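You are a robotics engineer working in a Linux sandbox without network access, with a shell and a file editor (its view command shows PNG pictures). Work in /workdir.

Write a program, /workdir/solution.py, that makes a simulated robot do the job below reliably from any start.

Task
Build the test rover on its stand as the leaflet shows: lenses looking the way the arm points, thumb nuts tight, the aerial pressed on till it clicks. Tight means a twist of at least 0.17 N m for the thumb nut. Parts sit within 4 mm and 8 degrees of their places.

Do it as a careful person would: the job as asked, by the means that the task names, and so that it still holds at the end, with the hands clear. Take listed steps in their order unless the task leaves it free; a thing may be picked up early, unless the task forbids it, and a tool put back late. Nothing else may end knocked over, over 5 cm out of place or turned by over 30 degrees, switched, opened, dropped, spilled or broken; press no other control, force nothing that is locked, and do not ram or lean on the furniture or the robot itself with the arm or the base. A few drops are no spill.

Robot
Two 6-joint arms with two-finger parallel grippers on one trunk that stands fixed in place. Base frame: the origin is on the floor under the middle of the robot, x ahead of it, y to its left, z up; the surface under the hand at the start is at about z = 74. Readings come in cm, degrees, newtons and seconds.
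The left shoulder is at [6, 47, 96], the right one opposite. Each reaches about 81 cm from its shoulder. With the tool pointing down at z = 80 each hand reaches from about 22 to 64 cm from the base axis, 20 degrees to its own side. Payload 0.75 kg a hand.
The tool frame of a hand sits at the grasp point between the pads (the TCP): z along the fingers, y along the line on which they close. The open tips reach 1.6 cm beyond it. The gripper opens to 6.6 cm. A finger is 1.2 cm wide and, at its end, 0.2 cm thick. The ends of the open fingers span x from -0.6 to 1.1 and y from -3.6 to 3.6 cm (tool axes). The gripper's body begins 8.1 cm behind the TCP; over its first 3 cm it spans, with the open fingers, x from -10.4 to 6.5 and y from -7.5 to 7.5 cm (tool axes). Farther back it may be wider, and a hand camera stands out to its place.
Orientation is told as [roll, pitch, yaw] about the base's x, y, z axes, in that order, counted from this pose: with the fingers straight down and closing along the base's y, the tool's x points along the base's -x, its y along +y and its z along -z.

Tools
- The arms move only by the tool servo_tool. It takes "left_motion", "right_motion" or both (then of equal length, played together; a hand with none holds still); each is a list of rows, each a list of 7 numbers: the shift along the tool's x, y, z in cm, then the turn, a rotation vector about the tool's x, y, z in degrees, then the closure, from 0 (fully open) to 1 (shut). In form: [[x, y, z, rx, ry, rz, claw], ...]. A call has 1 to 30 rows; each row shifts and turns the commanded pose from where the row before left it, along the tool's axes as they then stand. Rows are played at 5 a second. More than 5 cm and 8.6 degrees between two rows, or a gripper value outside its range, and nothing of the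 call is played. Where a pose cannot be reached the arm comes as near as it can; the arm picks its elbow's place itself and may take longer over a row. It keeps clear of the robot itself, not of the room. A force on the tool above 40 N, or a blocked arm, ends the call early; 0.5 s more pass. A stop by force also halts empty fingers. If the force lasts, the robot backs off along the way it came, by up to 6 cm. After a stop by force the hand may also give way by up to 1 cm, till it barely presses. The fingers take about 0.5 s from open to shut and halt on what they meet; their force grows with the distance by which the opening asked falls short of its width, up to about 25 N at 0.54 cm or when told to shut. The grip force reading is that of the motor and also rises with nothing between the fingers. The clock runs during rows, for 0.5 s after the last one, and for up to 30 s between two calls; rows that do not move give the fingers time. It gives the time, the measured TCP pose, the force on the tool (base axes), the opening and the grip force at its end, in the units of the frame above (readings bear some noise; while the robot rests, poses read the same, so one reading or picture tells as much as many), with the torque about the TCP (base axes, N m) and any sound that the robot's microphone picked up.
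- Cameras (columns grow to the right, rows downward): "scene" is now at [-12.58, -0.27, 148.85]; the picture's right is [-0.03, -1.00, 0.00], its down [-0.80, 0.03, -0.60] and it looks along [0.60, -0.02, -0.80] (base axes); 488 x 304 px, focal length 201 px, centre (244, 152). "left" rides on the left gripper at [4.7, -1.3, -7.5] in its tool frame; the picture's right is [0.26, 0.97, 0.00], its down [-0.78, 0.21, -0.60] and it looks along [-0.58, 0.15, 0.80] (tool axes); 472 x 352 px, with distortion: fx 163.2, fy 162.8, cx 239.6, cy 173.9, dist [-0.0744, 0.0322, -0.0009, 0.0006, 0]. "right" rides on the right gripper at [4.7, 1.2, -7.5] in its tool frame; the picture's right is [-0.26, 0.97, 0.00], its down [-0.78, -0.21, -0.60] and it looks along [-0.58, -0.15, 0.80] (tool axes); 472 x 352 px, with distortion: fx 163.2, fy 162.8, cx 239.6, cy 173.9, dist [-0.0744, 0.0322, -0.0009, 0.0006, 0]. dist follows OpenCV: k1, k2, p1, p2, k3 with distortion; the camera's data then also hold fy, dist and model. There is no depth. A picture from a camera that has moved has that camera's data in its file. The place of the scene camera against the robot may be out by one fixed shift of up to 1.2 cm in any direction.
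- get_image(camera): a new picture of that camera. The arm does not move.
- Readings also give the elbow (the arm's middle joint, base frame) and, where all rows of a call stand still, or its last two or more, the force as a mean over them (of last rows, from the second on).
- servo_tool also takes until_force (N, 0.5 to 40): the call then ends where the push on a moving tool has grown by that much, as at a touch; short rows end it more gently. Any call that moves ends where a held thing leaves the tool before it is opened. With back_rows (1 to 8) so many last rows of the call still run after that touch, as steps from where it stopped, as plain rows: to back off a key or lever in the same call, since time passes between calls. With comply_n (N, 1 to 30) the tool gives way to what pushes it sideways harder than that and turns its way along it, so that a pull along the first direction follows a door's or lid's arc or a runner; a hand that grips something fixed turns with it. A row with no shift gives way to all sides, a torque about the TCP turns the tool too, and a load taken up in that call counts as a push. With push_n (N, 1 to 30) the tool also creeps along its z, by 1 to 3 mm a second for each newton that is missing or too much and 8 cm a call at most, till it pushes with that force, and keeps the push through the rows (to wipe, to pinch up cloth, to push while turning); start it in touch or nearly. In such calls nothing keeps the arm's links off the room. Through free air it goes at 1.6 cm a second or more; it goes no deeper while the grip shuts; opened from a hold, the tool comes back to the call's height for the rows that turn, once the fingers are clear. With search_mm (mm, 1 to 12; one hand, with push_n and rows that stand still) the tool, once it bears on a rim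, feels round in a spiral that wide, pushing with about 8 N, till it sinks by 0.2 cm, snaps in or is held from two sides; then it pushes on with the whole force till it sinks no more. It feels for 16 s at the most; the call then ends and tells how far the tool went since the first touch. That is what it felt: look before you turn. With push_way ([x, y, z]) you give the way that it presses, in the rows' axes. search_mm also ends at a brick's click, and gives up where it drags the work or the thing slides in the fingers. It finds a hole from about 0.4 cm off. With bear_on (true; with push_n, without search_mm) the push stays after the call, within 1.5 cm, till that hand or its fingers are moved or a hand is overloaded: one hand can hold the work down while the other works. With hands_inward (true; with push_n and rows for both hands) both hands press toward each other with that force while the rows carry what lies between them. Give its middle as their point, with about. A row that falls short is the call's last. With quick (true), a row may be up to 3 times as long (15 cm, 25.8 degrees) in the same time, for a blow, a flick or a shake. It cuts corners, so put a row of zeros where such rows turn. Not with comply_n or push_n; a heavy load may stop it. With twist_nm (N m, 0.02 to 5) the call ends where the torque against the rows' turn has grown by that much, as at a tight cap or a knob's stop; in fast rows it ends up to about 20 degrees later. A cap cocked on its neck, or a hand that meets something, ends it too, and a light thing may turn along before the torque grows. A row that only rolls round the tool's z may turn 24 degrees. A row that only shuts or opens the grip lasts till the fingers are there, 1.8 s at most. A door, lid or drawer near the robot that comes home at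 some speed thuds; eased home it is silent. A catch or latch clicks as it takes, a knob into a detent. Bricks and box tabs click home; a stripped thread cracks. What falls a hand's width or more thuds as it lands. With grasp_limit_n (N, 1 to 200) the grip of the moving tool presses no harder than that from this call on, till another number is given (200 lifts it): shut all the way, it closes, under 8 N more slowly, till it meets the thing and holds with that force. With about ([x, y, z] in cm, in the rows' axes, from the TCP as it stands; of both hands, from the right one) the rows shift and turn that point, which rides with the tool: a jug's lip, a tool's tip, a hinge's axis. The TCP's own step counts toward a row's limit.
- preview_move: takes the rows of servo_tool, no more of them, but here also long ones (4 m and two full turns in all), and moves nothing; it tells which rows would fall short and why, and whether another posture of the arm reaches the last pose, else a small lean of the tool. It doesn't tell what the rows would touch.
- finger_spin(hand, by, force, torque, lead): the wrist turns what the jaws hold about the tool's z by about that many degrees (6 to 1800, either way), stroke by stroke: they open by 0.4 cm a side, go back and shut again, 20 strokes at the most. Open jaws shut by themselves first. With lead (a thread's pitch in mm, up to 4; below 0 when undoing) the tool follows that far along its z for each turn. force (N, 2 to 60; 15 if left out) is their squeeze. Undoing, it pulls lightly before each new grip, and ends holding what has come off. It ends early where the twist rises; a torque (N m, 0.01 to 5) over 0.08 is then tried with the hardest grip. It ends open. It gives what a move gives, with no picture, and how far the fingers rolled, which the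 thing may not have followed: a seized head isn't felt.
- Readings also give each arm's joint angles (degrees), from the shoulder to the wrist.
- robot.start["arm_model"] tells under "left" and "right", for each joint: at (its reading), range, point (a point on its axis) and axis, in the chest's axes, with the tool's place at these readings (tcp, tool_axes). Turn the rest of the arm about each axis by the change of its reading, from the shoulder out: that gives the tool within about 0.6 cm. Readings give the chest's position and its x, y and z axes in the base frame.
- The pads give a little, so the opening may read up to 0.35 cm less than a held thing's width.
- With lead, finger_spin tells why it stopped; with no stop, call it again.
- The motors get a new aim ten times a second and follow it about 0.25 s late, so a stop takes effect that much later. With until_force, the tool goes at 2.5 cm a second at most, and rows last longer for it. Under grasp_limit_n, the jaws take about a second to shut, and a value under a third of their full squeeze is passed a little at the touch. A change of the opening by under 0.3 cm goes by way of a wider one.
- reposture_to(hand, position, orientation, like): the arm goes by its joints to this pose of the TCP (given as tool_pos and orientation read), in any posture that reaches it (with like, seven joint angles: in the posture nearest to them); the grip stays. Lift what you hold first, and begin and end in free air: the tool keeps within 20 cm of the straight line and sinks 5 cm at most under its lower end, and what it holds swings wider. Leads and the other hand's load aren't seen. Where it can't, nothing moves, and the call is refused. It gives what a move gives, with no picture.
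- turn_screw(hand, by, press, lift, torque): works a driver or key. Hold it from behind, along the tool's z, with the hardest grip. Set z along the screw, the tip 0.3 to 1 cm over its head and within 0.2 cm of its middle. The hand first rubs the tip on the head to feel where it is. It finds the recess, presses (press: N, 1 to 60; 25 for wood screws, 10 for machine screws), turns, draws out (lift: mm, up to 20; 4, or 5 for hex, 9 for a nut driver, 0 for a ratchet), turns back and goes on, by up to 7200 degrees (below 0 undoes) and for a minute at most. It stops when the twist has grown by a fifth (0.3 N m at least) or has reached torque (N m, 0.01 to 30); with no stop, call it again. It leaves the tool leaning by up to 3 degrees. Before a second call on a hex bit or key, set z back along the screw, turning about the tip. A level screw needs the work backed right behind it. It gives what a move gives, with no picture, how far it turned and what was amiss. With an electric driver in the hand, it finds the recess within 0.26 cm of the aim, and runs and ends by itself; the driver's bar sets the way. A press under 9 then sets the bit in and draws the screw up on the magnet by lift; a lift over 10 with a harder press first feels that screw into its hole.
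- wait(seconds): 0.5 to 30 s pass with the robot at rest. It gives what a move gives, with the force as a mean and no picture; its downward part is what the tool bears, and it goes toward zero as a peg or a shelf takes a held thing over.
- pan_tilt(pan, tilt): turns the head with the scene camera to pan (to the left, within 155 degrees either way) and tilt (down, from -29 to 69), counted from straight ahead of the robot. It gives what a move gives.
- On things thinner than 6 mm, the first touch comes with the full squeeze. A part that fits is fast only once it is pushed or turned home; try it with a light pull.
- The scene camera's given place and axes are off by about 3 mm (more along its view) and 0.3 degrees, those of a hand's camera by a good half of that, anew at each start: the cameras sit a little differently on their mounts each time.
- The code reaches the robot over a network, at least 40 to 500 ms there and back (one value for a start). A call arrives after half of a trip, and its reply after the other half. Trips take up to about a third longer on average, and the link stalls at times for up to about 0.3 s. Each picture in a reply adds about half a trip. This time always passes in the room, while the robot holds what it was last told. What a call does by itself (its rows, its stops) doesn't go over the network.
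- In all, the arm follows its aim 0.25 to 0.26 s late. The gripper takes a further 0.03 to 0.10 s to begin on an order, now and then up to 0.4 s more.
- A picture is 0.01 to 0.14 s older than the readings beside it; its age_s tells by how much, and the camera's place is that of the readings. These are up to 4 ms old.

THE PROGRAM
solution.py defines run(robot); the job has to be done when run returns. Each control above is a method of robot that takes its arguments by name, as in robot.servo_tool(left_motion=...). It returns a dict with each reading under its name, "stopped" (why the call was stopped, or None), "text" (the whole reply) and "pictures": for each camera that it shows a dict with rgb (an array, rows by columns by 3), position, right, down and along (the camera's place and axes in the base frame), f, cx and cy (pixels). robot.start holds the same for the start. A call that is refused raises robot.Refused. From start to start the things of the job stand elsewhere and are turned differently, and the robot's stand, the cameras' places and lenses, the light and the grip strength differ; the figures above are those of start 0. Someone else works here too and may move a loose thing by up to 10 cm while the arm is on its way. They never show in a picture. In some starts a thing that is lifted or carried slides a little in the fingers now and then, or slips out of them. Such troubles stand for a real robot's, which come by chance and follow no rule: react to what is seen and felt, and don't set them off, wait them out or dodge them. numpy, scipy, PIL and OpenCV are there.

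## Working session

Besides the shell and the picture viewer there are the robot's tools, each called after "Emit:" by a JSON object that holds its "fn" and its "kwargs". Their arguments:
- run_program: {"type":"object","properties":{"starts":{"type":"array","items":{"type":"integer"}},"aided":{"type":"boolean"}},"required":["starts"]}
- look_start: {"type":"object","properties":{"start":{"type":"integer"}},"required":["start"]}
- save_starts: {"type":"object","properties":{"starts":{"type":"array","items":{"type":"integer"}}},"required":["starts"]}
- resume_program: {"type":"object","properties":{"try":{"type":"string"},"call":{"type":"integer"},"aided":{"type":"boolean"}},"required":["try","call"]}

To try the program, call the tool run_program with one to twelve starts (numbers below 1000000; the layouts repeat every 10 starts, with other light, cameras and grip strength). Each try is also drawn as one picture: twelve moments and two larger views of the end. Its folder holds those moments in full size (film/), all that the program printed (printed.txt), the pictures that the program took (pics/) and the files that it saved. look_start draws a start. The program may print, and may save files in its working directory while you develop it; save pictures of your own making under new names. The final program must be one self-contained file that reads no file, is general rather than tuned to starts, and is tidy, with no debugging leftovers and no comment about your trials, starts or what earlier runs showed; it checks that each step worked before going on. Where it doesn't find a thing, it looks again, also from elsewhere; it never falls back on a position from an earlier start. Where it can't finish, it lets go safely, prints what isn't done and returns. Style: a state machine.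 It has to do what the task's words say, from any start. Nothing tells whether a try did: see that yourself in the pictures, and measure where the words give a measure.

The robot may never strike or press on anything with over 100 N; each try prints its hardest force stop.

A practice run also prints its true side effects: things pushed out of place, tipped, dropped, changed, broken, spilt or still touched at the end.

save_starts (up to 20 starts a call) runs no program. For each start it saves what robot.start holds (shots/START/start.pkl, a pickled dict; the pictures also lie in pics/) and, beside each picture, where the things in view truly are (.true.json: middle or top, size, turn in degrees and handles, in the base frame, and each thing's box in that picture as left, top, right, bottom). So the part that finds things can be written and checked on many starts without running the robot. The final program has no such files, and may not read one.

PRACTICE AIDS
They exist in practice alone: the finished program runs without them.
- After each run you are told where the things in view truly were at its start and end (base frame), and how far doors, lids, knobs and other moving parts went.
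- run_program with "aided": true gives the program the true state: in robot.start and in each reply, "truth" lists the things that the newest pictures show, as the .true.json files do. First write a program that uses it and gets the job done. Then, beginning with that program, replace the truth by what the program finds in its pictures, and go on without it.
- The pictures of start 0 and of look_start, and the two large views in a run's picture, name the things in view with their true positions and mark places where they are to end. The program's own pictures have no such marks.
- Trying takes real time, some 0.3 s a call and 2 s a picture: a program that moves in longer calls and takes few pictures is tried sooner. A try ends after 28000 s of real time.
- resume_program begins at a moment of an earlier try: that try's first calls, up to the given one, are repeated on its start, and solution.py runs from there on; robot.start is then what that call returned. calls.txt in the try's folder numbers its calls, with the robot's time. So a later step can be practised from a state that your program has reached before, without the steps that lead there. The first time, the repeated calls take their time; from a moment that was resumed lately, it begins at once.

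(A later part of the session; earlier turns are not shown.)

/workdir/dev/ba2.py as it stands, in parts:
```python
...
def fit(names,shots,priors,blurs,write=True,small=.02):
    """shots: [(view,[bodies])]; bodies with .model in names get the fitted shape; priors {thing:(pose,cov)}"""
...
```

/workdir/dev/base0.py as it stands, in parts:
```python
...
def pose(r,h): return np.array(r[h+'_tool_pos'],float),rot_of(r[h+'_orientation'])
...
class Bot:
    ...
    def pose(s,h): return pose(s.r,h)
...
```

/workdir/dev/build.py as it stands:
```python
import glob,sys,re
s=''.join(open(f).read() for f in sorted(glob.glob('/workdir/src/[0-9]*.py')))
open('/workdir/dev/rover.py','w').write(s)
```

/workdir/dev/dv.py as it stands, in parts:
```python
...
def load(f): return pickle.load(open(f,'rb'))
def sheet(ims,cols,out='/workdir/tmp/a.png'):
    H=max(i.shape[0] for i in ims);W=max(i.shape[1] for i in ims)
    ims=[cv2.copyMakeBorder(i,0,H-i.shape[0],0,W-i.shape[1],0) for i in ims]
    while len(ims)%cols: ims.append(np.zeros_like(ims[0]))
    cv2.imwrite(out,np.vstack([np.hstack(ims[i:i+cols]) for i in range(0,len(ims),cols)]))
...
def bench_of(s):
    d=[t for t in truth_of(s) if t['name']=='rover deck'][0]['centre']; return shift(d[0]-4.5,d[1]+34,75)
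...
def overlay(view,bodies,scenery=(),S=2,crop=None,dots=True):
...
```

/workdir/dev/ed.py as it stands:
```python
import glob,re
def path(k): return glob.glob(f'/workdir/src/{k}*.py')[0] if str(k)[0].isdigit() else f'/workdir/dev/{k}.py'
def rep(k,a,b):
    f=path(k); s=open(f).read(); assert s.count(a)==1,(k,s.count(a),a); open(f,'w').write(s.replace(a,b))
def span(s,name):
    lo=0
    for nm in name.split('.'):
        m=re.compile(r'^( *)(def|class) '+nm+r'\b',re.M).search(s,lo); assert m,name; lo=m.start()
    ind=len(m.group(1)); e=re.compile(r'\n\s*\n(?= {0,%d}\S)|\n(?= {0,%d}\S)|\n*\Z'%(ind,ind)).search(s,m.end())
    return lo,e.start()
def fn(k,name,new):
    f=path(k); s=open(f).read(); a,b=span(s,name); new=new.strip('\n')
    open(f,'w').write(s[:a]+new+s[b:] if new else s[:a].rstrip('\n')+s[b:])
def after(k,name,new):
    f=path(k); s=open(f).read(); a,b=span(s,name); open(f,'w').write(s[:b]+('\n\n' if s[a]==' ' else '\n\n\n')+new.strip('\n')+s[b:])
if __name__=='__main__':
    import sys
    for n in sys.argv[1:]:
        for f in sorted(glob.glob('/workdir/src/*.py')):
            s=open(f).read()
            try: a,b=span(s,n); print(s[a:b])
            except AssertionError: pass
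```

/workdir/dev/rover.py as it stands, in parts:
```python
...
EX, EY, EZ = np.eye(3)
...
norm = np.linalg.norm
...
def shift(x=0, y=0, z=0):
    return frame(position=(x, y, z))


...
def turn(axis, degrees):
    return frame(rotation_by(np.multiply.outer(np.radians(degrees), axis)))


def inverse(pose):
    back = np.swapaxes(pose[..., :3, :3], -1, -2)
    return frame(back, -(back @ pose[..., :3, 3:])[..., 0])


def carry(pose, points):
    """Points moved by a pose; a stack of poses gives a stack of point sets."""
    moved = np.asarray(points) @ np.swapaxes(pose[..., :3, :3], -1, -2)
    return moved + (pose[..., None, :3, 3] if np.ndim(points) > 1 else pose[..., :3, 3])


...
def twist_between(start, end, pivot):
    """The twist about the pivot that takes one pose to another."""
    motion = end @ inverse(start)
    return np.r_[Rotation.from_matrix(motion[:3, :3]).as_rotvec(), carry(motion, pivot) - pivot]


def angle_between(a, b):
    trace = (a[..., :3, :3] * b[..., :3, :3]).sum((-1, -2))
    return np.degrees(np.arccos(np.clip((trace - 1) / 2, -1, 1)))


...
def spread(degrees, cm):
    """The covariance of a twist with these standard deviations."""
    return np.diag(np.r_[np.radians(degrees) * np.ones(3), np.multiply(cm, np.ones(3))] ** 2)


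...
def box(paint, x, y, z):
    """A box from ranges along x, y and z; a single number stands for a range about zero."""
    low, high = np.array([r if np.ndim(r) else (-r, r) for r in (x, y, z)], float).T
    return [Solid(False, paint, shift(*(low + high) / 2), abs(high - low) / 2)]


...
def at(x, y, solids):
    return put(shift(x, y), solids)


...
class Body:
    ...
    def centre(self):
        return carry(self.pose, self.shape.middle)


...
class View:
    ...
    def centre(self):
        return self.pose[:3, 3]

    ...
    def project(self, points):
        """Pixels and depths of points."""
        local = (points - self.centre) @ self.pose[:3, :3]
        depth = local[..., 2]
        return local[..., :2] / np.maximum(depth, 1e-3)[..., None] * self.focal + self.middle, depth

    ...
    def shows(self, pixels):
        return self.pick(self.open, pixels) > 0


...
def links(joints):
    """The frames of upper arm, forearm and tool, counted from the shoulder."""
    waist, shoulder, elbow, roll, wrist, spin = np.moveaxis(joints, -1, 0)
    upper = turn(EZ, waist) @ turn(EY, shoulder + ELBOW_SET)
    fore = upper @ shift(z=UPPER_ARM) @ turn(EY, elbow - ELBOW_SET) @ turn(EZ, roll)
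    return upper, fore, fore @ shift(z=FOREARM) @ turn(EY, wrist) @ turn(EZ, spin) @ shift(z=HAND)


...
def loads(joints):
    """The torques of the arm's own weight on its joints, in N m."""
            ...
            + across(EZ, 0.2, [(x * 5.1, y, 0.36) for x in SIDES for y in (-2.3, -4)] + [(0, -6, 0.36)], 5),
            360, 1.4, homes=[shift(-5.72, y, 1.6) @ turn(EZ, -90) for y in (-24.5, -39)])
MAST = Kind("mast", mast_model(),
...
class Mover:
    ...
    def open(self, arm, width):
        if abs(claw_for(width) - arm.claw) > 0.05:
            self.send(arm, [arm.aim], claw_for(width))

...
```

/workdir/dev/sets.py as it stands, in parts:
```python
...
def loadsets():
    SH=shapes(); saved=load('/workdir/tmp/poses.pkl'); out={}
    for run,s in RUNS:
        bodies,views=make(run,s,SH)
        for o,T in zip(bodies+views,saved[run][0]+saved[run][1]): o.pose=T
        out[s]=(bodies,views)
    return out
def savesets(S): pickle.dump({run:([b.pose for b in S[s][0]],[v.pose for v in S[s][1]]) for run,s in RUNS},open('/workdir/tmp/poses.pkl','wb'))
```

View /workdir/tmp/a.png

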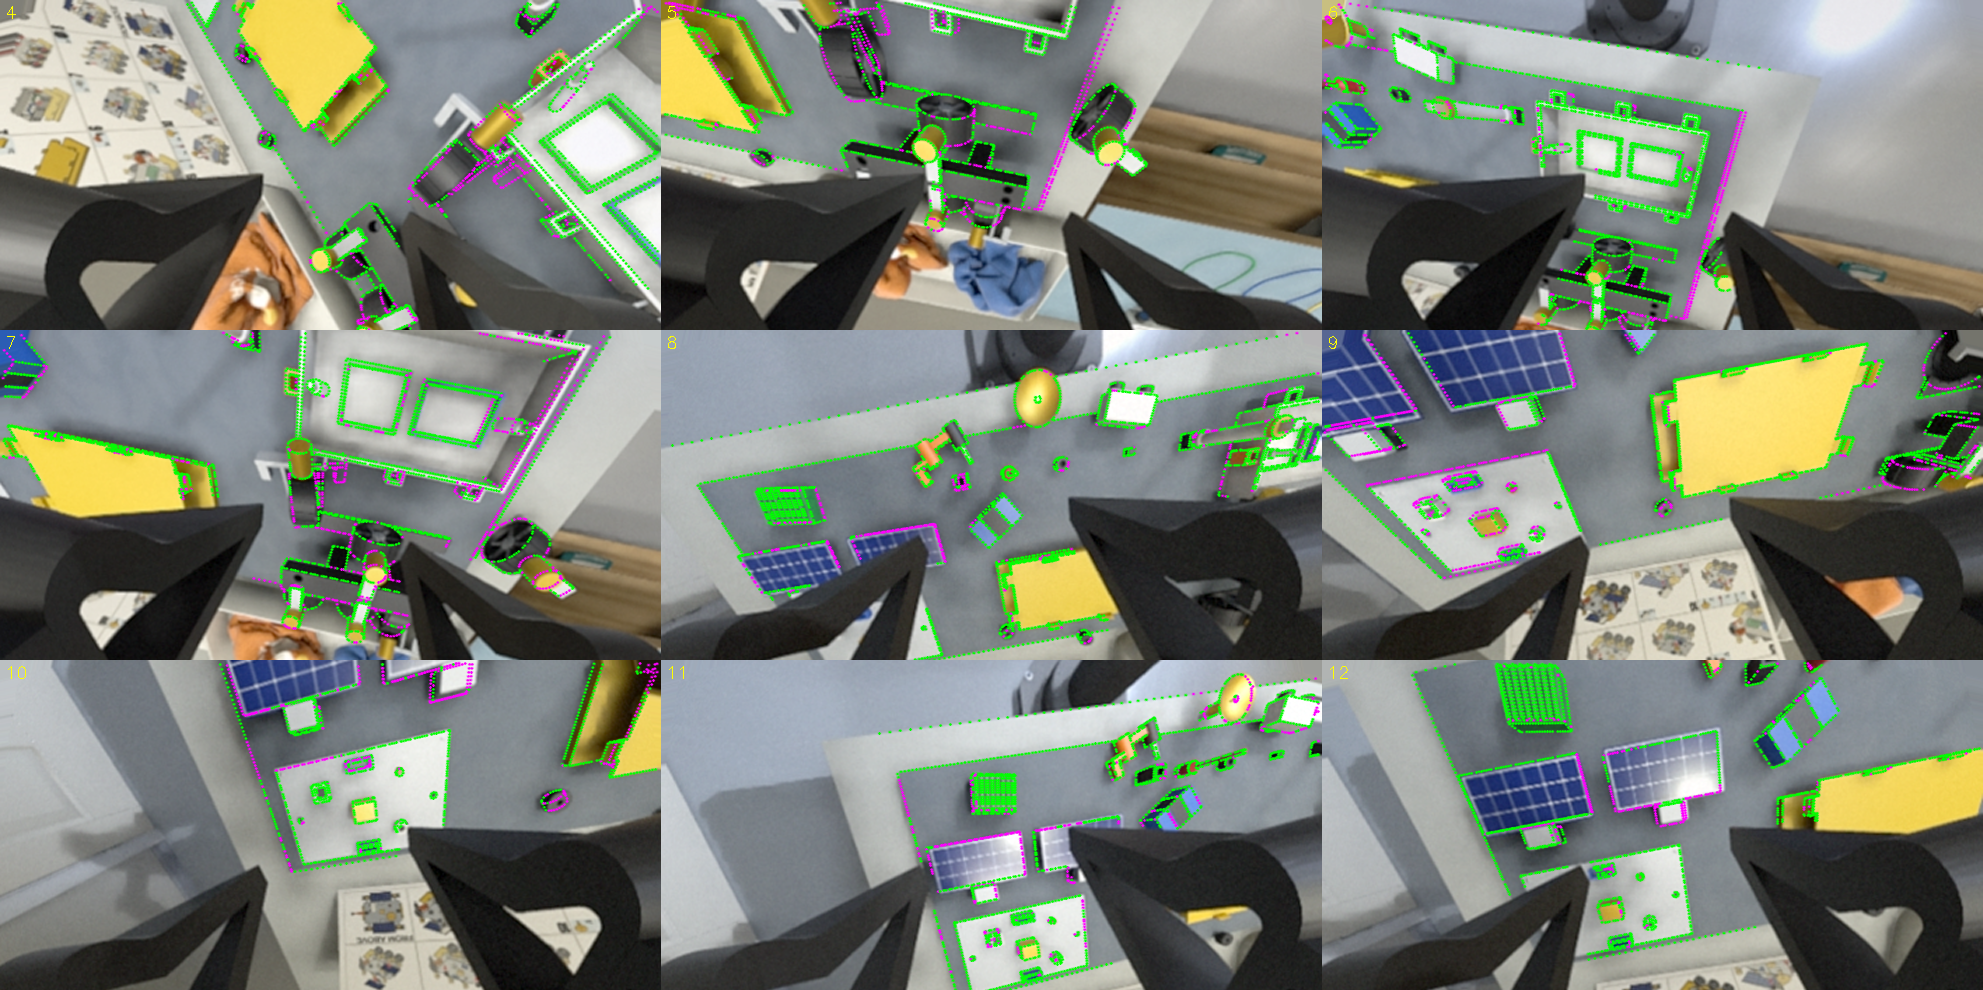

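```bash
cd /workdir/dev && cat ba2.py && cat > t1.py <<'EOF'
from sets import *
S=loadsets(); ims=[]
for s in (1,58):
    bodies,views=S[s]; ws=[b for b in bodies if b.name=='wing']
    for w in ws[:2]:
        p=carry(w.pose,(0,-1.5,0)); vs=sorted([v for v in views if v.shows(v.project(p)[0]) and v.project(p)[1]>3],key=lambda v:norm(v.centre-p))[:2]
        ims+=[overlay(v,bodies,S=4,crop=(p,5,480),dots=len(ims)<4) for v in vs]
sheet(ims,4)
EOF
python3 t1.py
```

```text
# fits the float literals of chosen models to pictures; see fit()
from dv import *
import ast
F='/workdir/src/30_models.py'
class Lite(Shape):
    def __init__(s,solids): s.round=np.array([x.round for x in solids]); s.pose=np.array([x.pose for x in solids]); s.half=np.array([x.half for x in solids])
def fit(names,shots,priors,blurs,write=True,small=.02):
    """shots: [(view,[bodies])]; bodies with .model in names get the fitted shape; priors {thing:(pose,cov)}"""
    src=open(F).read(); tree=ast.parse(src); P=[]
    class Tr(ast.NodeTransformer):
        fn=None
        def visit_FunctionDef(s,n):
            s.fn=n.name[:-6] if n.name[:-6] in names else None; s.generic_visit(n); s.fn=None; return n
        def visit_Constant(s,n):
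            if isinstance(n.value,float) and s.fn:
                P.append((s.fn,n.lineno,n.col_offset,n.end_col_offset,n.value)); return ast.parse(f'PV[{len(P)-1}]',mode='eval').body
            return n
    tree=ast.fix_missing_locations(Tr().visit(tree)); PV=np.array([p[4] for p in P]); P0=PV.copy(); env=dict(vars(rover),PV=PV); exec(compile(tree,F,'exec'),env)
    lines=src.split('\n'); ang=np.array([lines[p[1]-1][:p[2]].rstrip('-').endswith(('EX, ','EY, ')) for p in P],bool); psig=np.where(ang,10,0.5)
    n=len(P); slot={}
    for o in priors: slot[o]=n; n+=6
    def reshape():
        SH={k:Shape(env[k+'_model']()) for k in names}
        for v,bodies in shots:
            for b in bodies:
                if getattr(b,'model',None) in SH: b.shape=SH[b.model]
    reshape()
    for blur in blurs:
        pert={k:[] for k in names}
        for i,p in enumerate(P):
            PV[i]+=1e-3; pert[p[0]].append((i,Lite(env[p[0]+'_model']()))); PV[i]-=1e-3
        A=np.zeros((n,n)); g=np.zeros(n); I=np.arange(len(P)); ps=np.where(abs(P0)<.65,small/20 if blur>.9 else small,psig); A[I,I]=1/ps**2; g[I]=(P0-PV)/ps**2; Q=[]
        for o,(T0,C) in priors.items():
            sl=slice(slot[o],slot[o]+6); K=np.linalg.inv(C); A[sl,sl]+=K; g[sl]+=K@twist_between(o.pose,T0,o.centre)
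        for v,bodies in shots:
            for b in bodies: b.shape.outline(carry(inverse(b.pose),v.centre)); b.dev=b.shape.dev
            c=Contour(v,bodies,bodies,int(2.5*blur+2),spacing=2); X,e,w,pull=match(c,blur); w=w/(0.7*blur)**2
            for k,b in enumerate(bodies):
                m=c.owner==k
                if not m.any(): continue
                cols=[]; J=[]
                if v in slot: cols+=range(slot[v],slot[v]+6); J+=[-np.cross(X[m]-v.centre,pull[m]),-pull[m]]
                if b in slot: cols+=range(slot[b],slot[b]+6); J+=[np.cross(X[m]-b.centre,pull[m]),pull[m]]
                pl=pull[m]@b.pose[:3,:3]
                if getattr(b,'model',None) in pert: Q.append(c.backing(b))
                for i,L in pert.get(getattr(b,'model',None),()): cols.append(i); J.append((((L.points(c.dev[0][m],c.dev[1][m])-c.local[m])/1e-3)*pl).sum(1)[:,None])
                if cols: J=np.hstack(J); A[np.ix_(cols,cols)]+=J.T*w[m]@J; g[cols]+=J.T@(w[m]*e[m])
        C=np.linalg.inv(A); x=C@g*1.5; PV+=np.clip(x[:len(P)],-.3*psig*blur,.3*psig*blur); sd=np.sqrt(np.diag(C))[:len(P)]
        for o,k in slot.items(): o.pose=screw(x[k:k+6],o.centre)@o.pose
        reshape(); Q=np.array(Q)
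    print('backing %.3f'%np.average(Q[:,0],weights=Q[:,1]))
    ch=set()
    for p,v in sorted(zip(P,PV),key=lambda z:(z[0][1],-z[0][2])):
        l=lines[p[1]-1]; t=f'{v:.2f}'; pre=l[:p[2]]
        if v<0 and pre.endswith('-'): pre=pre[:-1]; t=t[1:]
        lines[p[1]-1]=pre+t+l[p[3]:]; ch.add(p[1]-1)
    print('\n'.join(lines[i] for i in sorted(ch)))
    if write: open(F,'w').write('\n'.join(lines))
    print('unsure',[(p[0],round(float(v),2)) for p,v,d in zip(P,PV,sd) if d>.06])
```

View /workdir/tmp/a.png

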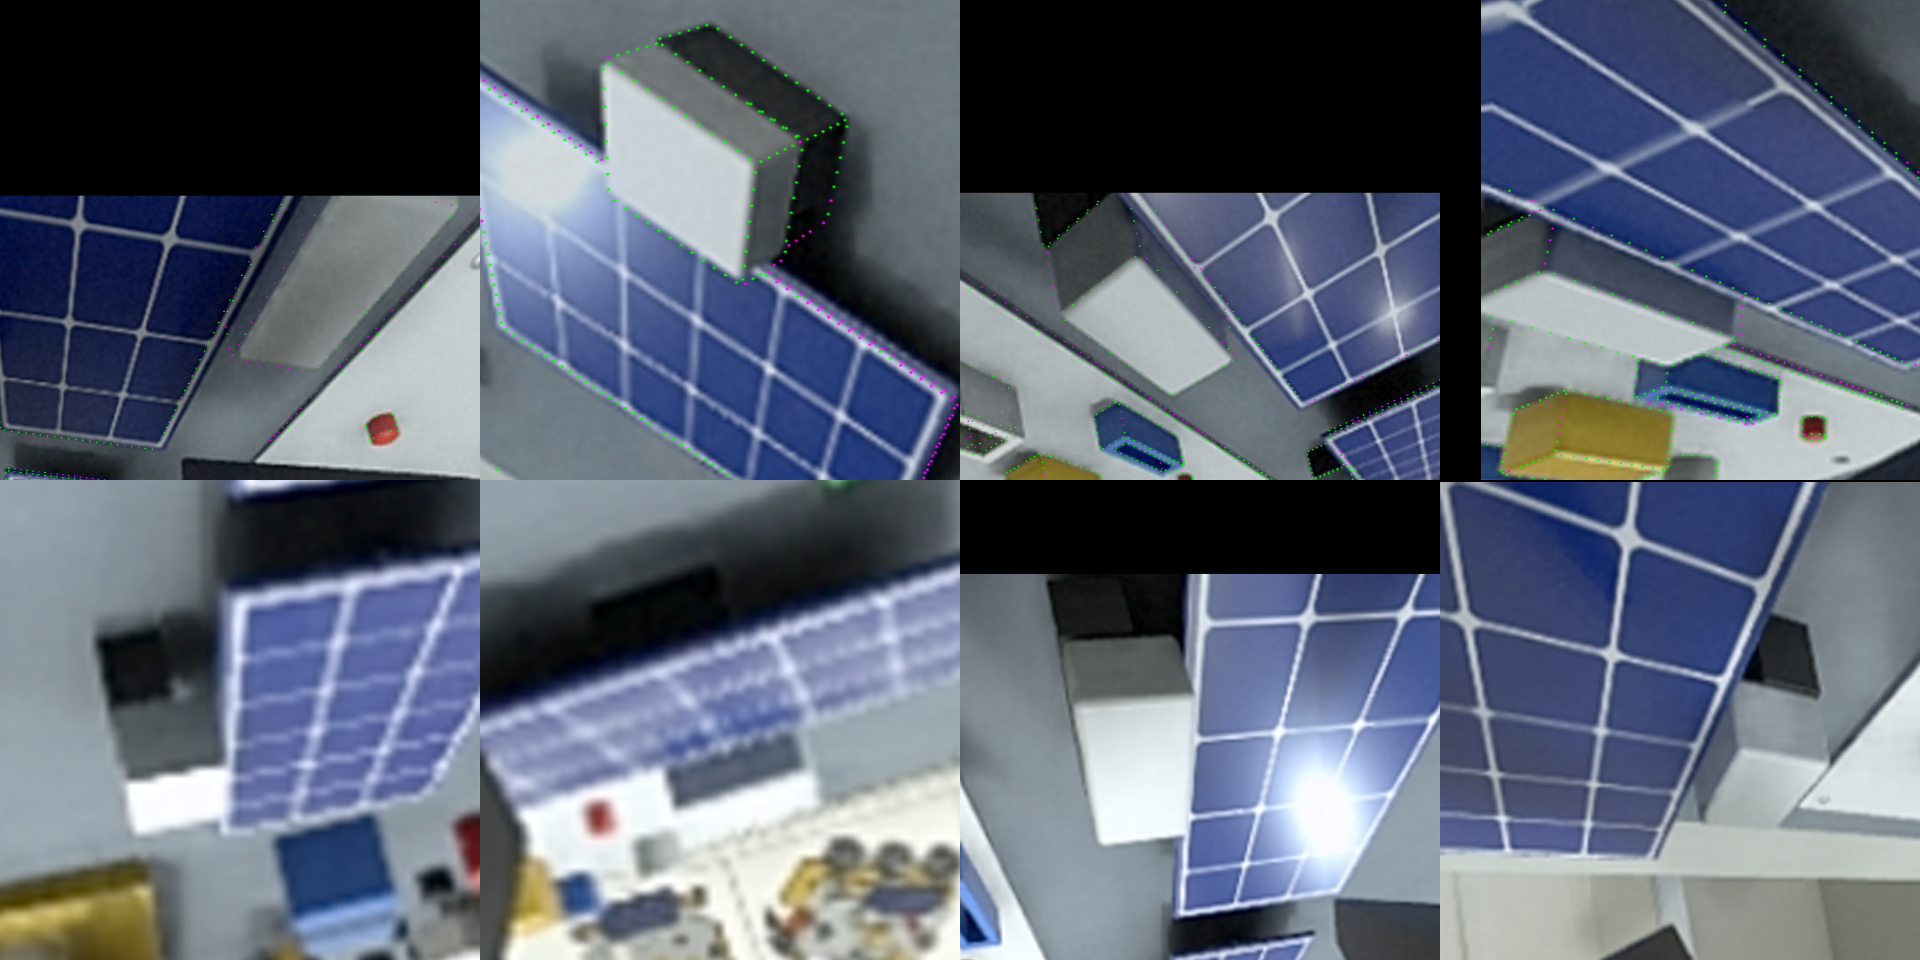

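```bash
cd /workdir/dev && cp ../src/30_models.py ../tmp/models_bak2.py && cat > /tmp/e.py <<'EOF'
from ed import *
fn(30,'wing_model','''
def wing_model():
    top, middle = 0.43, -4.00
    solids = (box(WHITE, 6 / 5, 3 / 10, (-7 / 5, 0)) + box(WHITE, 1.49, 1.00, (0, 1.51))
              + at(0, middle, box(NAVY, 6, 3, (0.15, top - 2 / 100)) + box(WHITE, 6, 3, (top - 2 / 100, top))))
    for x, y in itertools.product(range(-5, 6, 2), (-2, 0, 2)):
        solids += at(x * 0.99, middle + y * 0.98, box(NAVY, 0.93, 0.92, (top - 1 / 100, top + 1 / 1000)))
    return solids
''')
EOF
PYTHONPATH=. python3 /tmp/e.py; python3 - <<'EOF'
import json
print([t for t in json.load(open('/workdir/shots/0/pics/000_scene.true.json'))['things'] if 'wing' in t['name']][0])
EOF
cat > t1.py <<'EOF'
from sets import *
import ba2
S=loadsets(); shots=[]; pri={}
for s,(bodies,views) in S.items():
    for b in bodies:
        b.model=b.name
        if b.name=='wing': print(b.pose[:3,3],angle_between(b.pose,turn(EZ,-90)),b.truth['tilt']); pri[b]=(b.pose,spread(1,.2))
    for v in views:
        if v.cam=='right' and v.centre[1]<-15: shots.append((v,bodies)); pri[v]=(v.pose,spread(.5,.2))
ba2.fit(['wing'],shots,pri,(3,3,2,2,1.5,1.5,1,1,.8,.8,.7,.7),small=.3)
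for s,(bodies,views) in S.items():
    for b in bodies:
        if b.name=='wing': print(b.pose[:3,3],b.pose[2,:3],b.centre,carry(inverse(bench_of(s)),b.truth['centre']))
ims=[]
for s in (1,58):
    bodies,views=S[s]; ws=[b for b in bodies if b.name=='wing']
    for w in ws[:1]:
        p=carry(w.pose,(0,-1.5,0)); vs=sorted([v for v in views if v.shows(v.project(p)[0]) and v.project(p)[1]>3],key=lambda v:norm(v.centre-p))[1:3]
        ims+=[overlay(v,bodies,S=4,crop=(p,5,480)) for v in vs]
sheet(ims,4); savesets(S)
EOF
python3 t1.py
cat > t2.py <<'EOF'
from dv import *
def jac(q):
    T=links(q)[2]; return np.array([twist_between(T,links(q+1e-3*np.eye(6)[j])[2],T[:3,3])/np.radians(1e-3) for j in range(6)]).T
for r in ('015_start1','015_start2','013_start1'):
    L=load('/workdir/runs/%s/moves.pkl'%r)
    for side in('left','right'):
        l=[m for m in L if m['side']==side][:100]
        if len(l)<20: continue
        tau=np.array([jac(m['q']).T@np.r_[m['M'],np.array(m['F'])/100] for m in l]); d=np.array([m['aims'][-1]-m['q'] for m in l]); ld=np.array([loads(m['q']) for m in l])
        out=[]
        for j in range(6):
            A=np.c_[d[:,j],ld[:,j],np.ones(len(l))]; w=np.ones(len(l))
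            for _ in range(10): c=np.linalg.lstsq(A*w[:,None],tau[:,j]*w,rcond=None)[0]; e=tau[:,j]-A@c; w=1/np.sqrt(abs(e)+.01)
            out.append('%.3f(%.3f/%.2f)'%(c[0],np.median(abs(e)),tau[:,j].std()))
        print(r,side,len(l),*out)
EOF
python3 t2.py; python3 t1.py >/dev/null
```

```text
{'name': 'solar wing', 'centre': [47.3, -40.8, 76.7], 'size': [12.0, 8.0, 3.0], 'yaw': -90.0, 'tilt': 0, 'foot_top_z': [75.2, 78.2], 'box': [315, 132, 344, 147]}
[ -5.71 -24.51   1.57] 0.4232854467053032 0
[ -5.72 -39.03   1.6 ] 0.3432185869747646 0
[ -5.73 -24.5    1.62] 0.23427099974037277 0
[ -5.7  -39.     1.59] 0.32863134577299197 0
[ -5.71 -24.49   1.62] 0.31860533599006774 0
[ -5.75 -39.03   1.61] 0.2223420141401521 0
backing 0.845
    top, middle = 0.49, -4.00
    solids = (box(WHITE, 6 / 5, 3 / 10, (-7 / 5, 0)) + box(WHITE, 1.49, 1.00, (0, 1.48))
              + at(0, middle, box(NAVY, 6, 3, (0.47, top - 2 / 100)) + box(WHITE, 6, 3, (top - 2 / 100, top))))
        solids += at(x * 0.96, middle + y * 0.89, box(NAVY, 0.88, 0.89, (top - 1 / 100, top + 1 / 1000)))
unsure []
[ -5.69 -24.43   1.58] [ 0. -0.  1.] [ -8.69 -24.43   1.62] [ -8.7 -24.5   1.7]
[ -5.69 -39.01   1.59] [ 0. -0.  1.] [ -8.69 -39.01   1.64] [ -8.7 -39.    1.7]
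[ -5.68 -24.46   1.64] [0.01 0.01 1.  ] [ -8.68 -24.46   1.66] [ -8.7 -24.5   1.7]
[ -5.68 -39.     1.63] [-0.  0.  1.] [ -8.68 -39.     1.66] [ -8.7 -39.    1.7]
[ -5.66 -24.48   1.56] [ 0.   -0.01  1.  ] [ -8.66 -24.47   1.62] [ -8.7 -24.5   1.7]
[ -5.68 -38.98   1.56] [ 0.   -0.01  1.  ] [ -8.68 -38.98   1.62] [ -8.7 -39.    1.7]
015_start1 left 100 -0.258(0.271/0.48) -0.949(0.688/1.32) -1.288(0.658/1.36) -0.069(0.117/0.19) -0.434(0.514/0.84) -0.069(0.038/0.06)
015_start1 right 45 -0.156(0.393/1.60) -0.090(0.829/3.33) -0.412(0.704/2.31) -0.016(0.114/0.98) 0.004(0.631/1.01) -0.032(0.043/0.22)
015_start2 left 55 -0.020(0.349/0.50) -0.909(0.408/2.93) -1.693(0.679/2.01) -0.003(0.163/0.41) 0.035(0.712/0.89) 0.001(0.059/0.19)
015_start2 right 82 0.061(0.421/0.60) -3.116(1.322/5.25) -2.098(1.206/3.39) -0.313(0.283/0.65) -1.537(0.673/1.19) -0.014(0.045/0.08)
013_start1 left 41 -0.277(0.264/0.40) -1.415(0.777/1.76) -2.049(0.680/1.38) 0.079(0.108/0.21) -0.433(0.428/0.93) -0.109(0.036/0.07)
```

View /workdir/tmp/a.png

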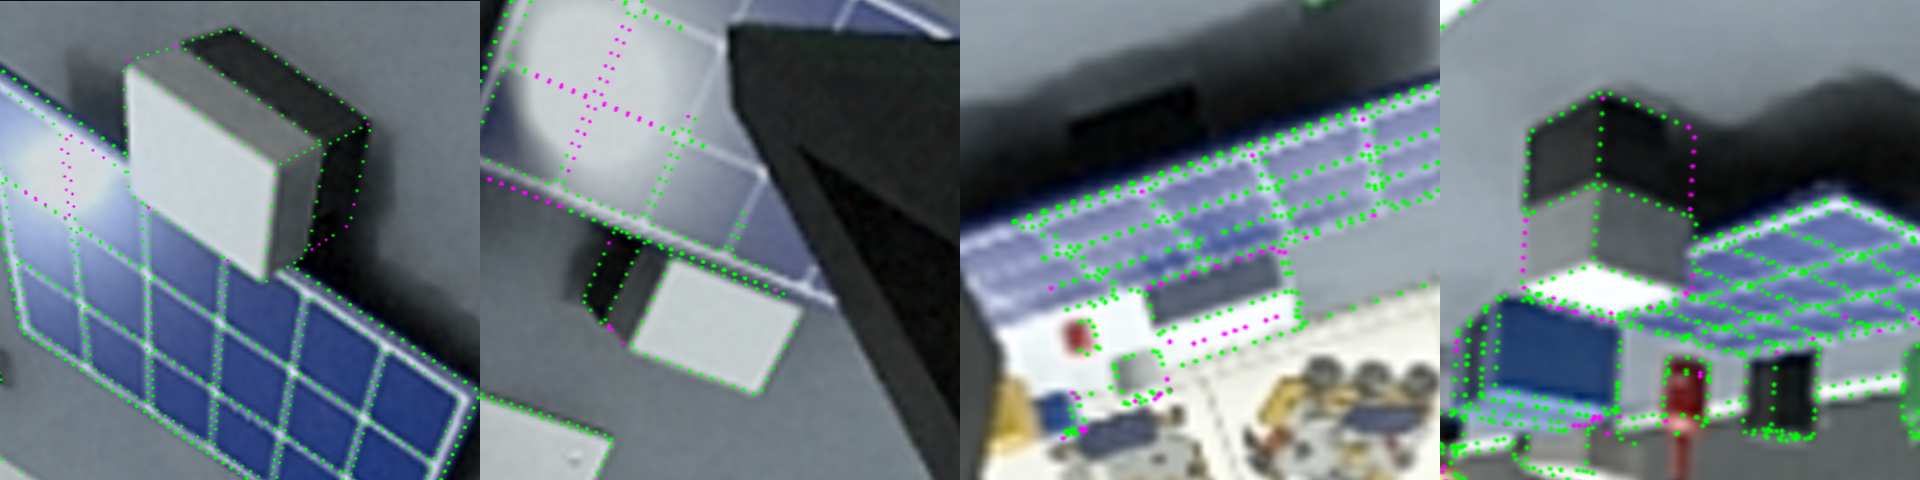

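```bash
cd /workdir/dev && python3 ed.py wing_model; ./lg 015s1 206 224 150; ./lg 015s2 113 118 150; python3 - <<'EOF'
from dv import *
for r,a,b in(('015_start1',206,210),('015_start1',219,223),('015_start2',114,118)):
    for m in load('/workdir/runs/%s/moves.pkl'%r):
        if a<=m['n']<=b: print(m['n'],m['side'],m['q'].round(),(m['aims'][-1]-m['q']).round(1),m['F'],m['by'])
EOF
```

```text
def wing_model():
    top, middle = 0.51, -4.00
    solids = (box(WHITE, 6 / 5, 3 / 10, (-7 / 5, 0)) + box(WHITE, 1.49, 0.99, (0, 1.50))
              + at(0, middle, box(NAVY, 6, 3, (0.48, top - 2 / 100)) + box(WHITE, 6, 3, (top - 2 / 100, top))))
    for x, y in itertools.product(range(-5, 6, 2), (-2, 0, 2)):
        solids += at(x * 0.96, middle + y * 0.90, box(NAVY, 0.88, 0.88, (top - 1 / 100, top + 1 / 1000)))
    return solids
207 TEXT ["right hand out of reach, approached as far as the arm can: row 25 (row 25: the arm would meet the robot's body; short by .6 cm and 3.0 degr
207 travel right [62 17 142 -101 37 -32] dq [-.92 -3. -2.9 .72 .35 1.54]
208 look 55 right .65 cam .6 .35 .77/61 moved [.1 -0. 0. .01 .03 .02] est-true [.02 -.1 -.04] yaw -90/-90 tilt 1/0
209 slide r err [1.8 -.2 -.4 .05 .56 .79] F[-2 -4 2] M[.03 -.08 -.08] 
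210 look 56 right .64 cam .2 .05 .84/91 moved [.1 -0. 0. .01 .02 .02] est-true [.02 -.08 -.02] yaw -90/-90 tilt 1/0
211 slide r err [.5 .2 .5 -.21 .21 .07] F[-3 -1 4] M[-.01 .12 .03] 
212 nudge r err [-.2 .1 .2 -.07 .02 -.04] F[-2 -4 3] M[.06 .09 .03] 
214 slide r err [-.5 .2 -.3 -.19 -.35 -.21] F[1 3 -5] M[.03 -.1 -.03] 
215 look 57 right .59 cam .2 .04 .62/72 moved [1.5 -1.1 -.1 -.13 -.05 -.01] est-true [.05 -.1 .07] yaw -90/-91 tilt 1/1
215 PLAN computer (3.8, 0)
215 route 5.7 (0.0s) [('right', 5.12, 'SEAT', 'tilt 43')]
215 FIT computer (3.8, 0)
216 travel right [56 62 39 -48 58 -109] dq [-1.92 3.11 -7.65 1.84 4.25 -4.57]
217 look 58 right .85 cam .5 .23 .82/71 moved [.1 1. -.5 .1 -.1 .14] est-true [.07 -.03 .1] yaw -92/-93 tilt 2/3
218 slide r err [.5 -2.3 -.2 1.73 -1.22 2.18] F[16 13 6] M[-.31 .12 .29] 
219 look 59 right .85 cam .0 .02 .80/71 moved [0. .1 0. .02 0. .01] est-true [.06 .01 .04] yaw -90/-90 tilt 2/2
220 nudge r err [1.6 -3.1 .1 1.94 -1.11 2.71] F[19 8 17] M[-.64 .19 .51] 
221 nudge r err [1.6 -3.2 -.3 1.97 -1.13 3.03] F[8 -12 27] M[-.75 .29 .84] 
222 STOPPED stopped in row 1 (right hand): the force on the tool passed its limit at 40 N (the readings are from after the stop); the commanded pose i
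222 TEXT ['stops so far: 1, the hardest at 40 N', 'stopped in row 1 (right hand): the force on the tool passed its limit at 40 N (the readings are fro
222 TROUBLE stopped in row 1 (right hand): the force on the tool passed its limit at 40 N (the readings are from after the stop); the commanded pose i
223 STOPPED stopped in row 4 (right hand): the force on the tool passed its limit at 41 N (the readings are from after the stop); the commanded pose i
223 TEXT ['stops so far: 2, the hardest at 41 N', 'stopped in row 4 (right hand): the force on the tool passed its limit at 41 N (the readings are fro
223 END cpu 18
113 nudge r err [.4 -1. .3 .44 .38 1.65] F[2 2 17] M[.01 .17 -.02] seat[.4 -1. .3 .33 .33 4.01]
114 nudge r err [.7 -1.2 -.1 .57 .44 1.65] F[4 2 24] M[.11 .3 .16] seat[.7 -1.2 -.1 .43 .36 4.01]
115 nudge r err [.9 -1.3 -.3 .65 .44 1.62] F[6 3 31] M[.22 .27 .04] seat[.9 -1.3 -.3 .51 .34 3.99]
116 nudge r err [.9 -1.2 -0. .52 .45 1.55] F[10 5 37] M[.25 .12 .02] seat[.9 -1.2 -0. .39 .36 3.92]
117 STOPPED stopped in row 1 (right hand): the force on the tool passed its limit at 40 N (the readings are from after the stop); the commanded pose i
117 TEXT ['stops so far: 1, the hardest at 40 N', 'stopped in row 1 (right hand): the force on the tool passed its limit at 40 N (the readings are fro
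117 TROUBLE stopped in row 1 (right hand): the force on the tool passed its limit at 40 N (the readings are from after the stop); the commanded pose i
118 TEXT ['stops so far: 1, the hardest at 40 N']
206 right [ 40.  47.  65. -17.  23.  14.] [-0.1 -1.3  0.3 -1.1 -0.   0.5] [7.6, 8.0, -2.0] open
207 right [  61.   14.  139. -100.   37.  -30.] [ 0.5  3.3  3.2 -1.6  0.3 -1.4] [2.7, 4.1, -4.3] trace
209 right [  59.   21.  138. -106.   36.  -28.] [-0.2  4.7  2.5 -2.5  0.9 -0.6] [-1.7, -3.5, 2.4] trace
220 right [  54.   58.   46.  -54.   52. -104.] [ 4.8  5.   9.3 -0.5 -1.5  4.3] [19.3, 8.1, 16.8] nudge
221 right [  54.   59.   46.  -54.   52. -104.] [ 6.4  7.1  9.4  0.8 -1.4  5.1] [8.2, -11.6, 27.3] nudge
222 right [  55.   59.   44.  -54.   54. -104.] [ 7.8  8.7 10.6  2.6 -2.3  5.2] [-1.9, -3.7, 1.3] nudge
223 right [  55.   58.   48.  -59.   51. -103.] [5.5 7.7 5.5 5.8 1.3 3.4] [-2.7, -3.9, 0.9] release
114 right [ 22.  52.  54.  27.  48. 132.] [-0.3  3.1  1.8 -2.3  0.7  0.1] [4.0, 1.7, 23.9] nudge
115 right [ 22.  52.  55.  27.  47. 132.] [-0.4  3.9  2.7 -2.7  1.  -0.3] [5.6, 3.3, 31.0] nudge
116 right [ 22.  52.  55.  27.  47. 132.] [-0.5  4.7  3.5 -3.2  1.3 -0.2] [10.1, 5.1, 36.7] nudge
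117 right [ 22.  52.  55.  27.  47. 132.] [-0.6  5.6  4.1 -3.7  1.2 -0.2] [-3.7, -0.7, 1.7] nudge
118 right [ 22.  52.  55.  27.  47. 132.] [-0.4  4.1  2.9 -2.3  1.1 -0.2] [-0.2, 1.6, 28.3] release
```

```bash
cd /workdir/dev && grep -h "TEXT" ../runs/01[2-5]*/printed.txt | sed -E 's/^\[[^]]*\] //; s/[0-9.]+/N/g' | sort | uniq -c | sort -rn | cut -c1-520 | head -8; cat > /tmp/e.py <<'EOF'
from ed import *
fn(30,'wing_model','''
def wing_model():
    top = 1 / 2
    solids = (box(WHITE, 6 / 5, 3 / 10, (-3 / 2, 0)) + box(WHITE, 3 / 2, 1, (0, 3 / 2))
              + at(0, -4, box(NAVY, 6, 3, (0.20, top - 1 / 50)) + box(WHITE, 5.90, 2.85, (top - 1 / 50, top))))
    for x, y in itertools.product(range(-5, 6, 2), (-2, 0, 2)):
        solids += at(x * 0.96, y * 0.90 - 4, box(NAVY, 0.89, 0.85, (top - 1 / 100, top + 1 / 1000)))
    return solids
''')
rep(55,"shift(-5.72, y, 1.6)","shift(-5.7, y, 1.65)")
EOF
PYTHONPATH=. python3 /tmp/e.py
```

```text
     52 TEXT ['stops so far: N, the hardest at N N']
      3 TEXT ['stops so far: N, the hardest at N N', 'stopped in row N (right hand): the force on the tool passed its limit at N N (the readings are from after the stop); the commanded pose is now the measured one']
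      1 TEXT ['stopped in row N (left hand): the held thing left the tool; the commanded pose is now the measured one']
      1 TEXT ['heard: thud', 'stopped in row N (left hand): the held thing left the tool; the commanded pose is now the measured one']
      1 TEXT ["right hand out of reach, approached as far as the arm can: row N (row N: the arm would meet the robot's body; short by N cm and N degrees)"]
```

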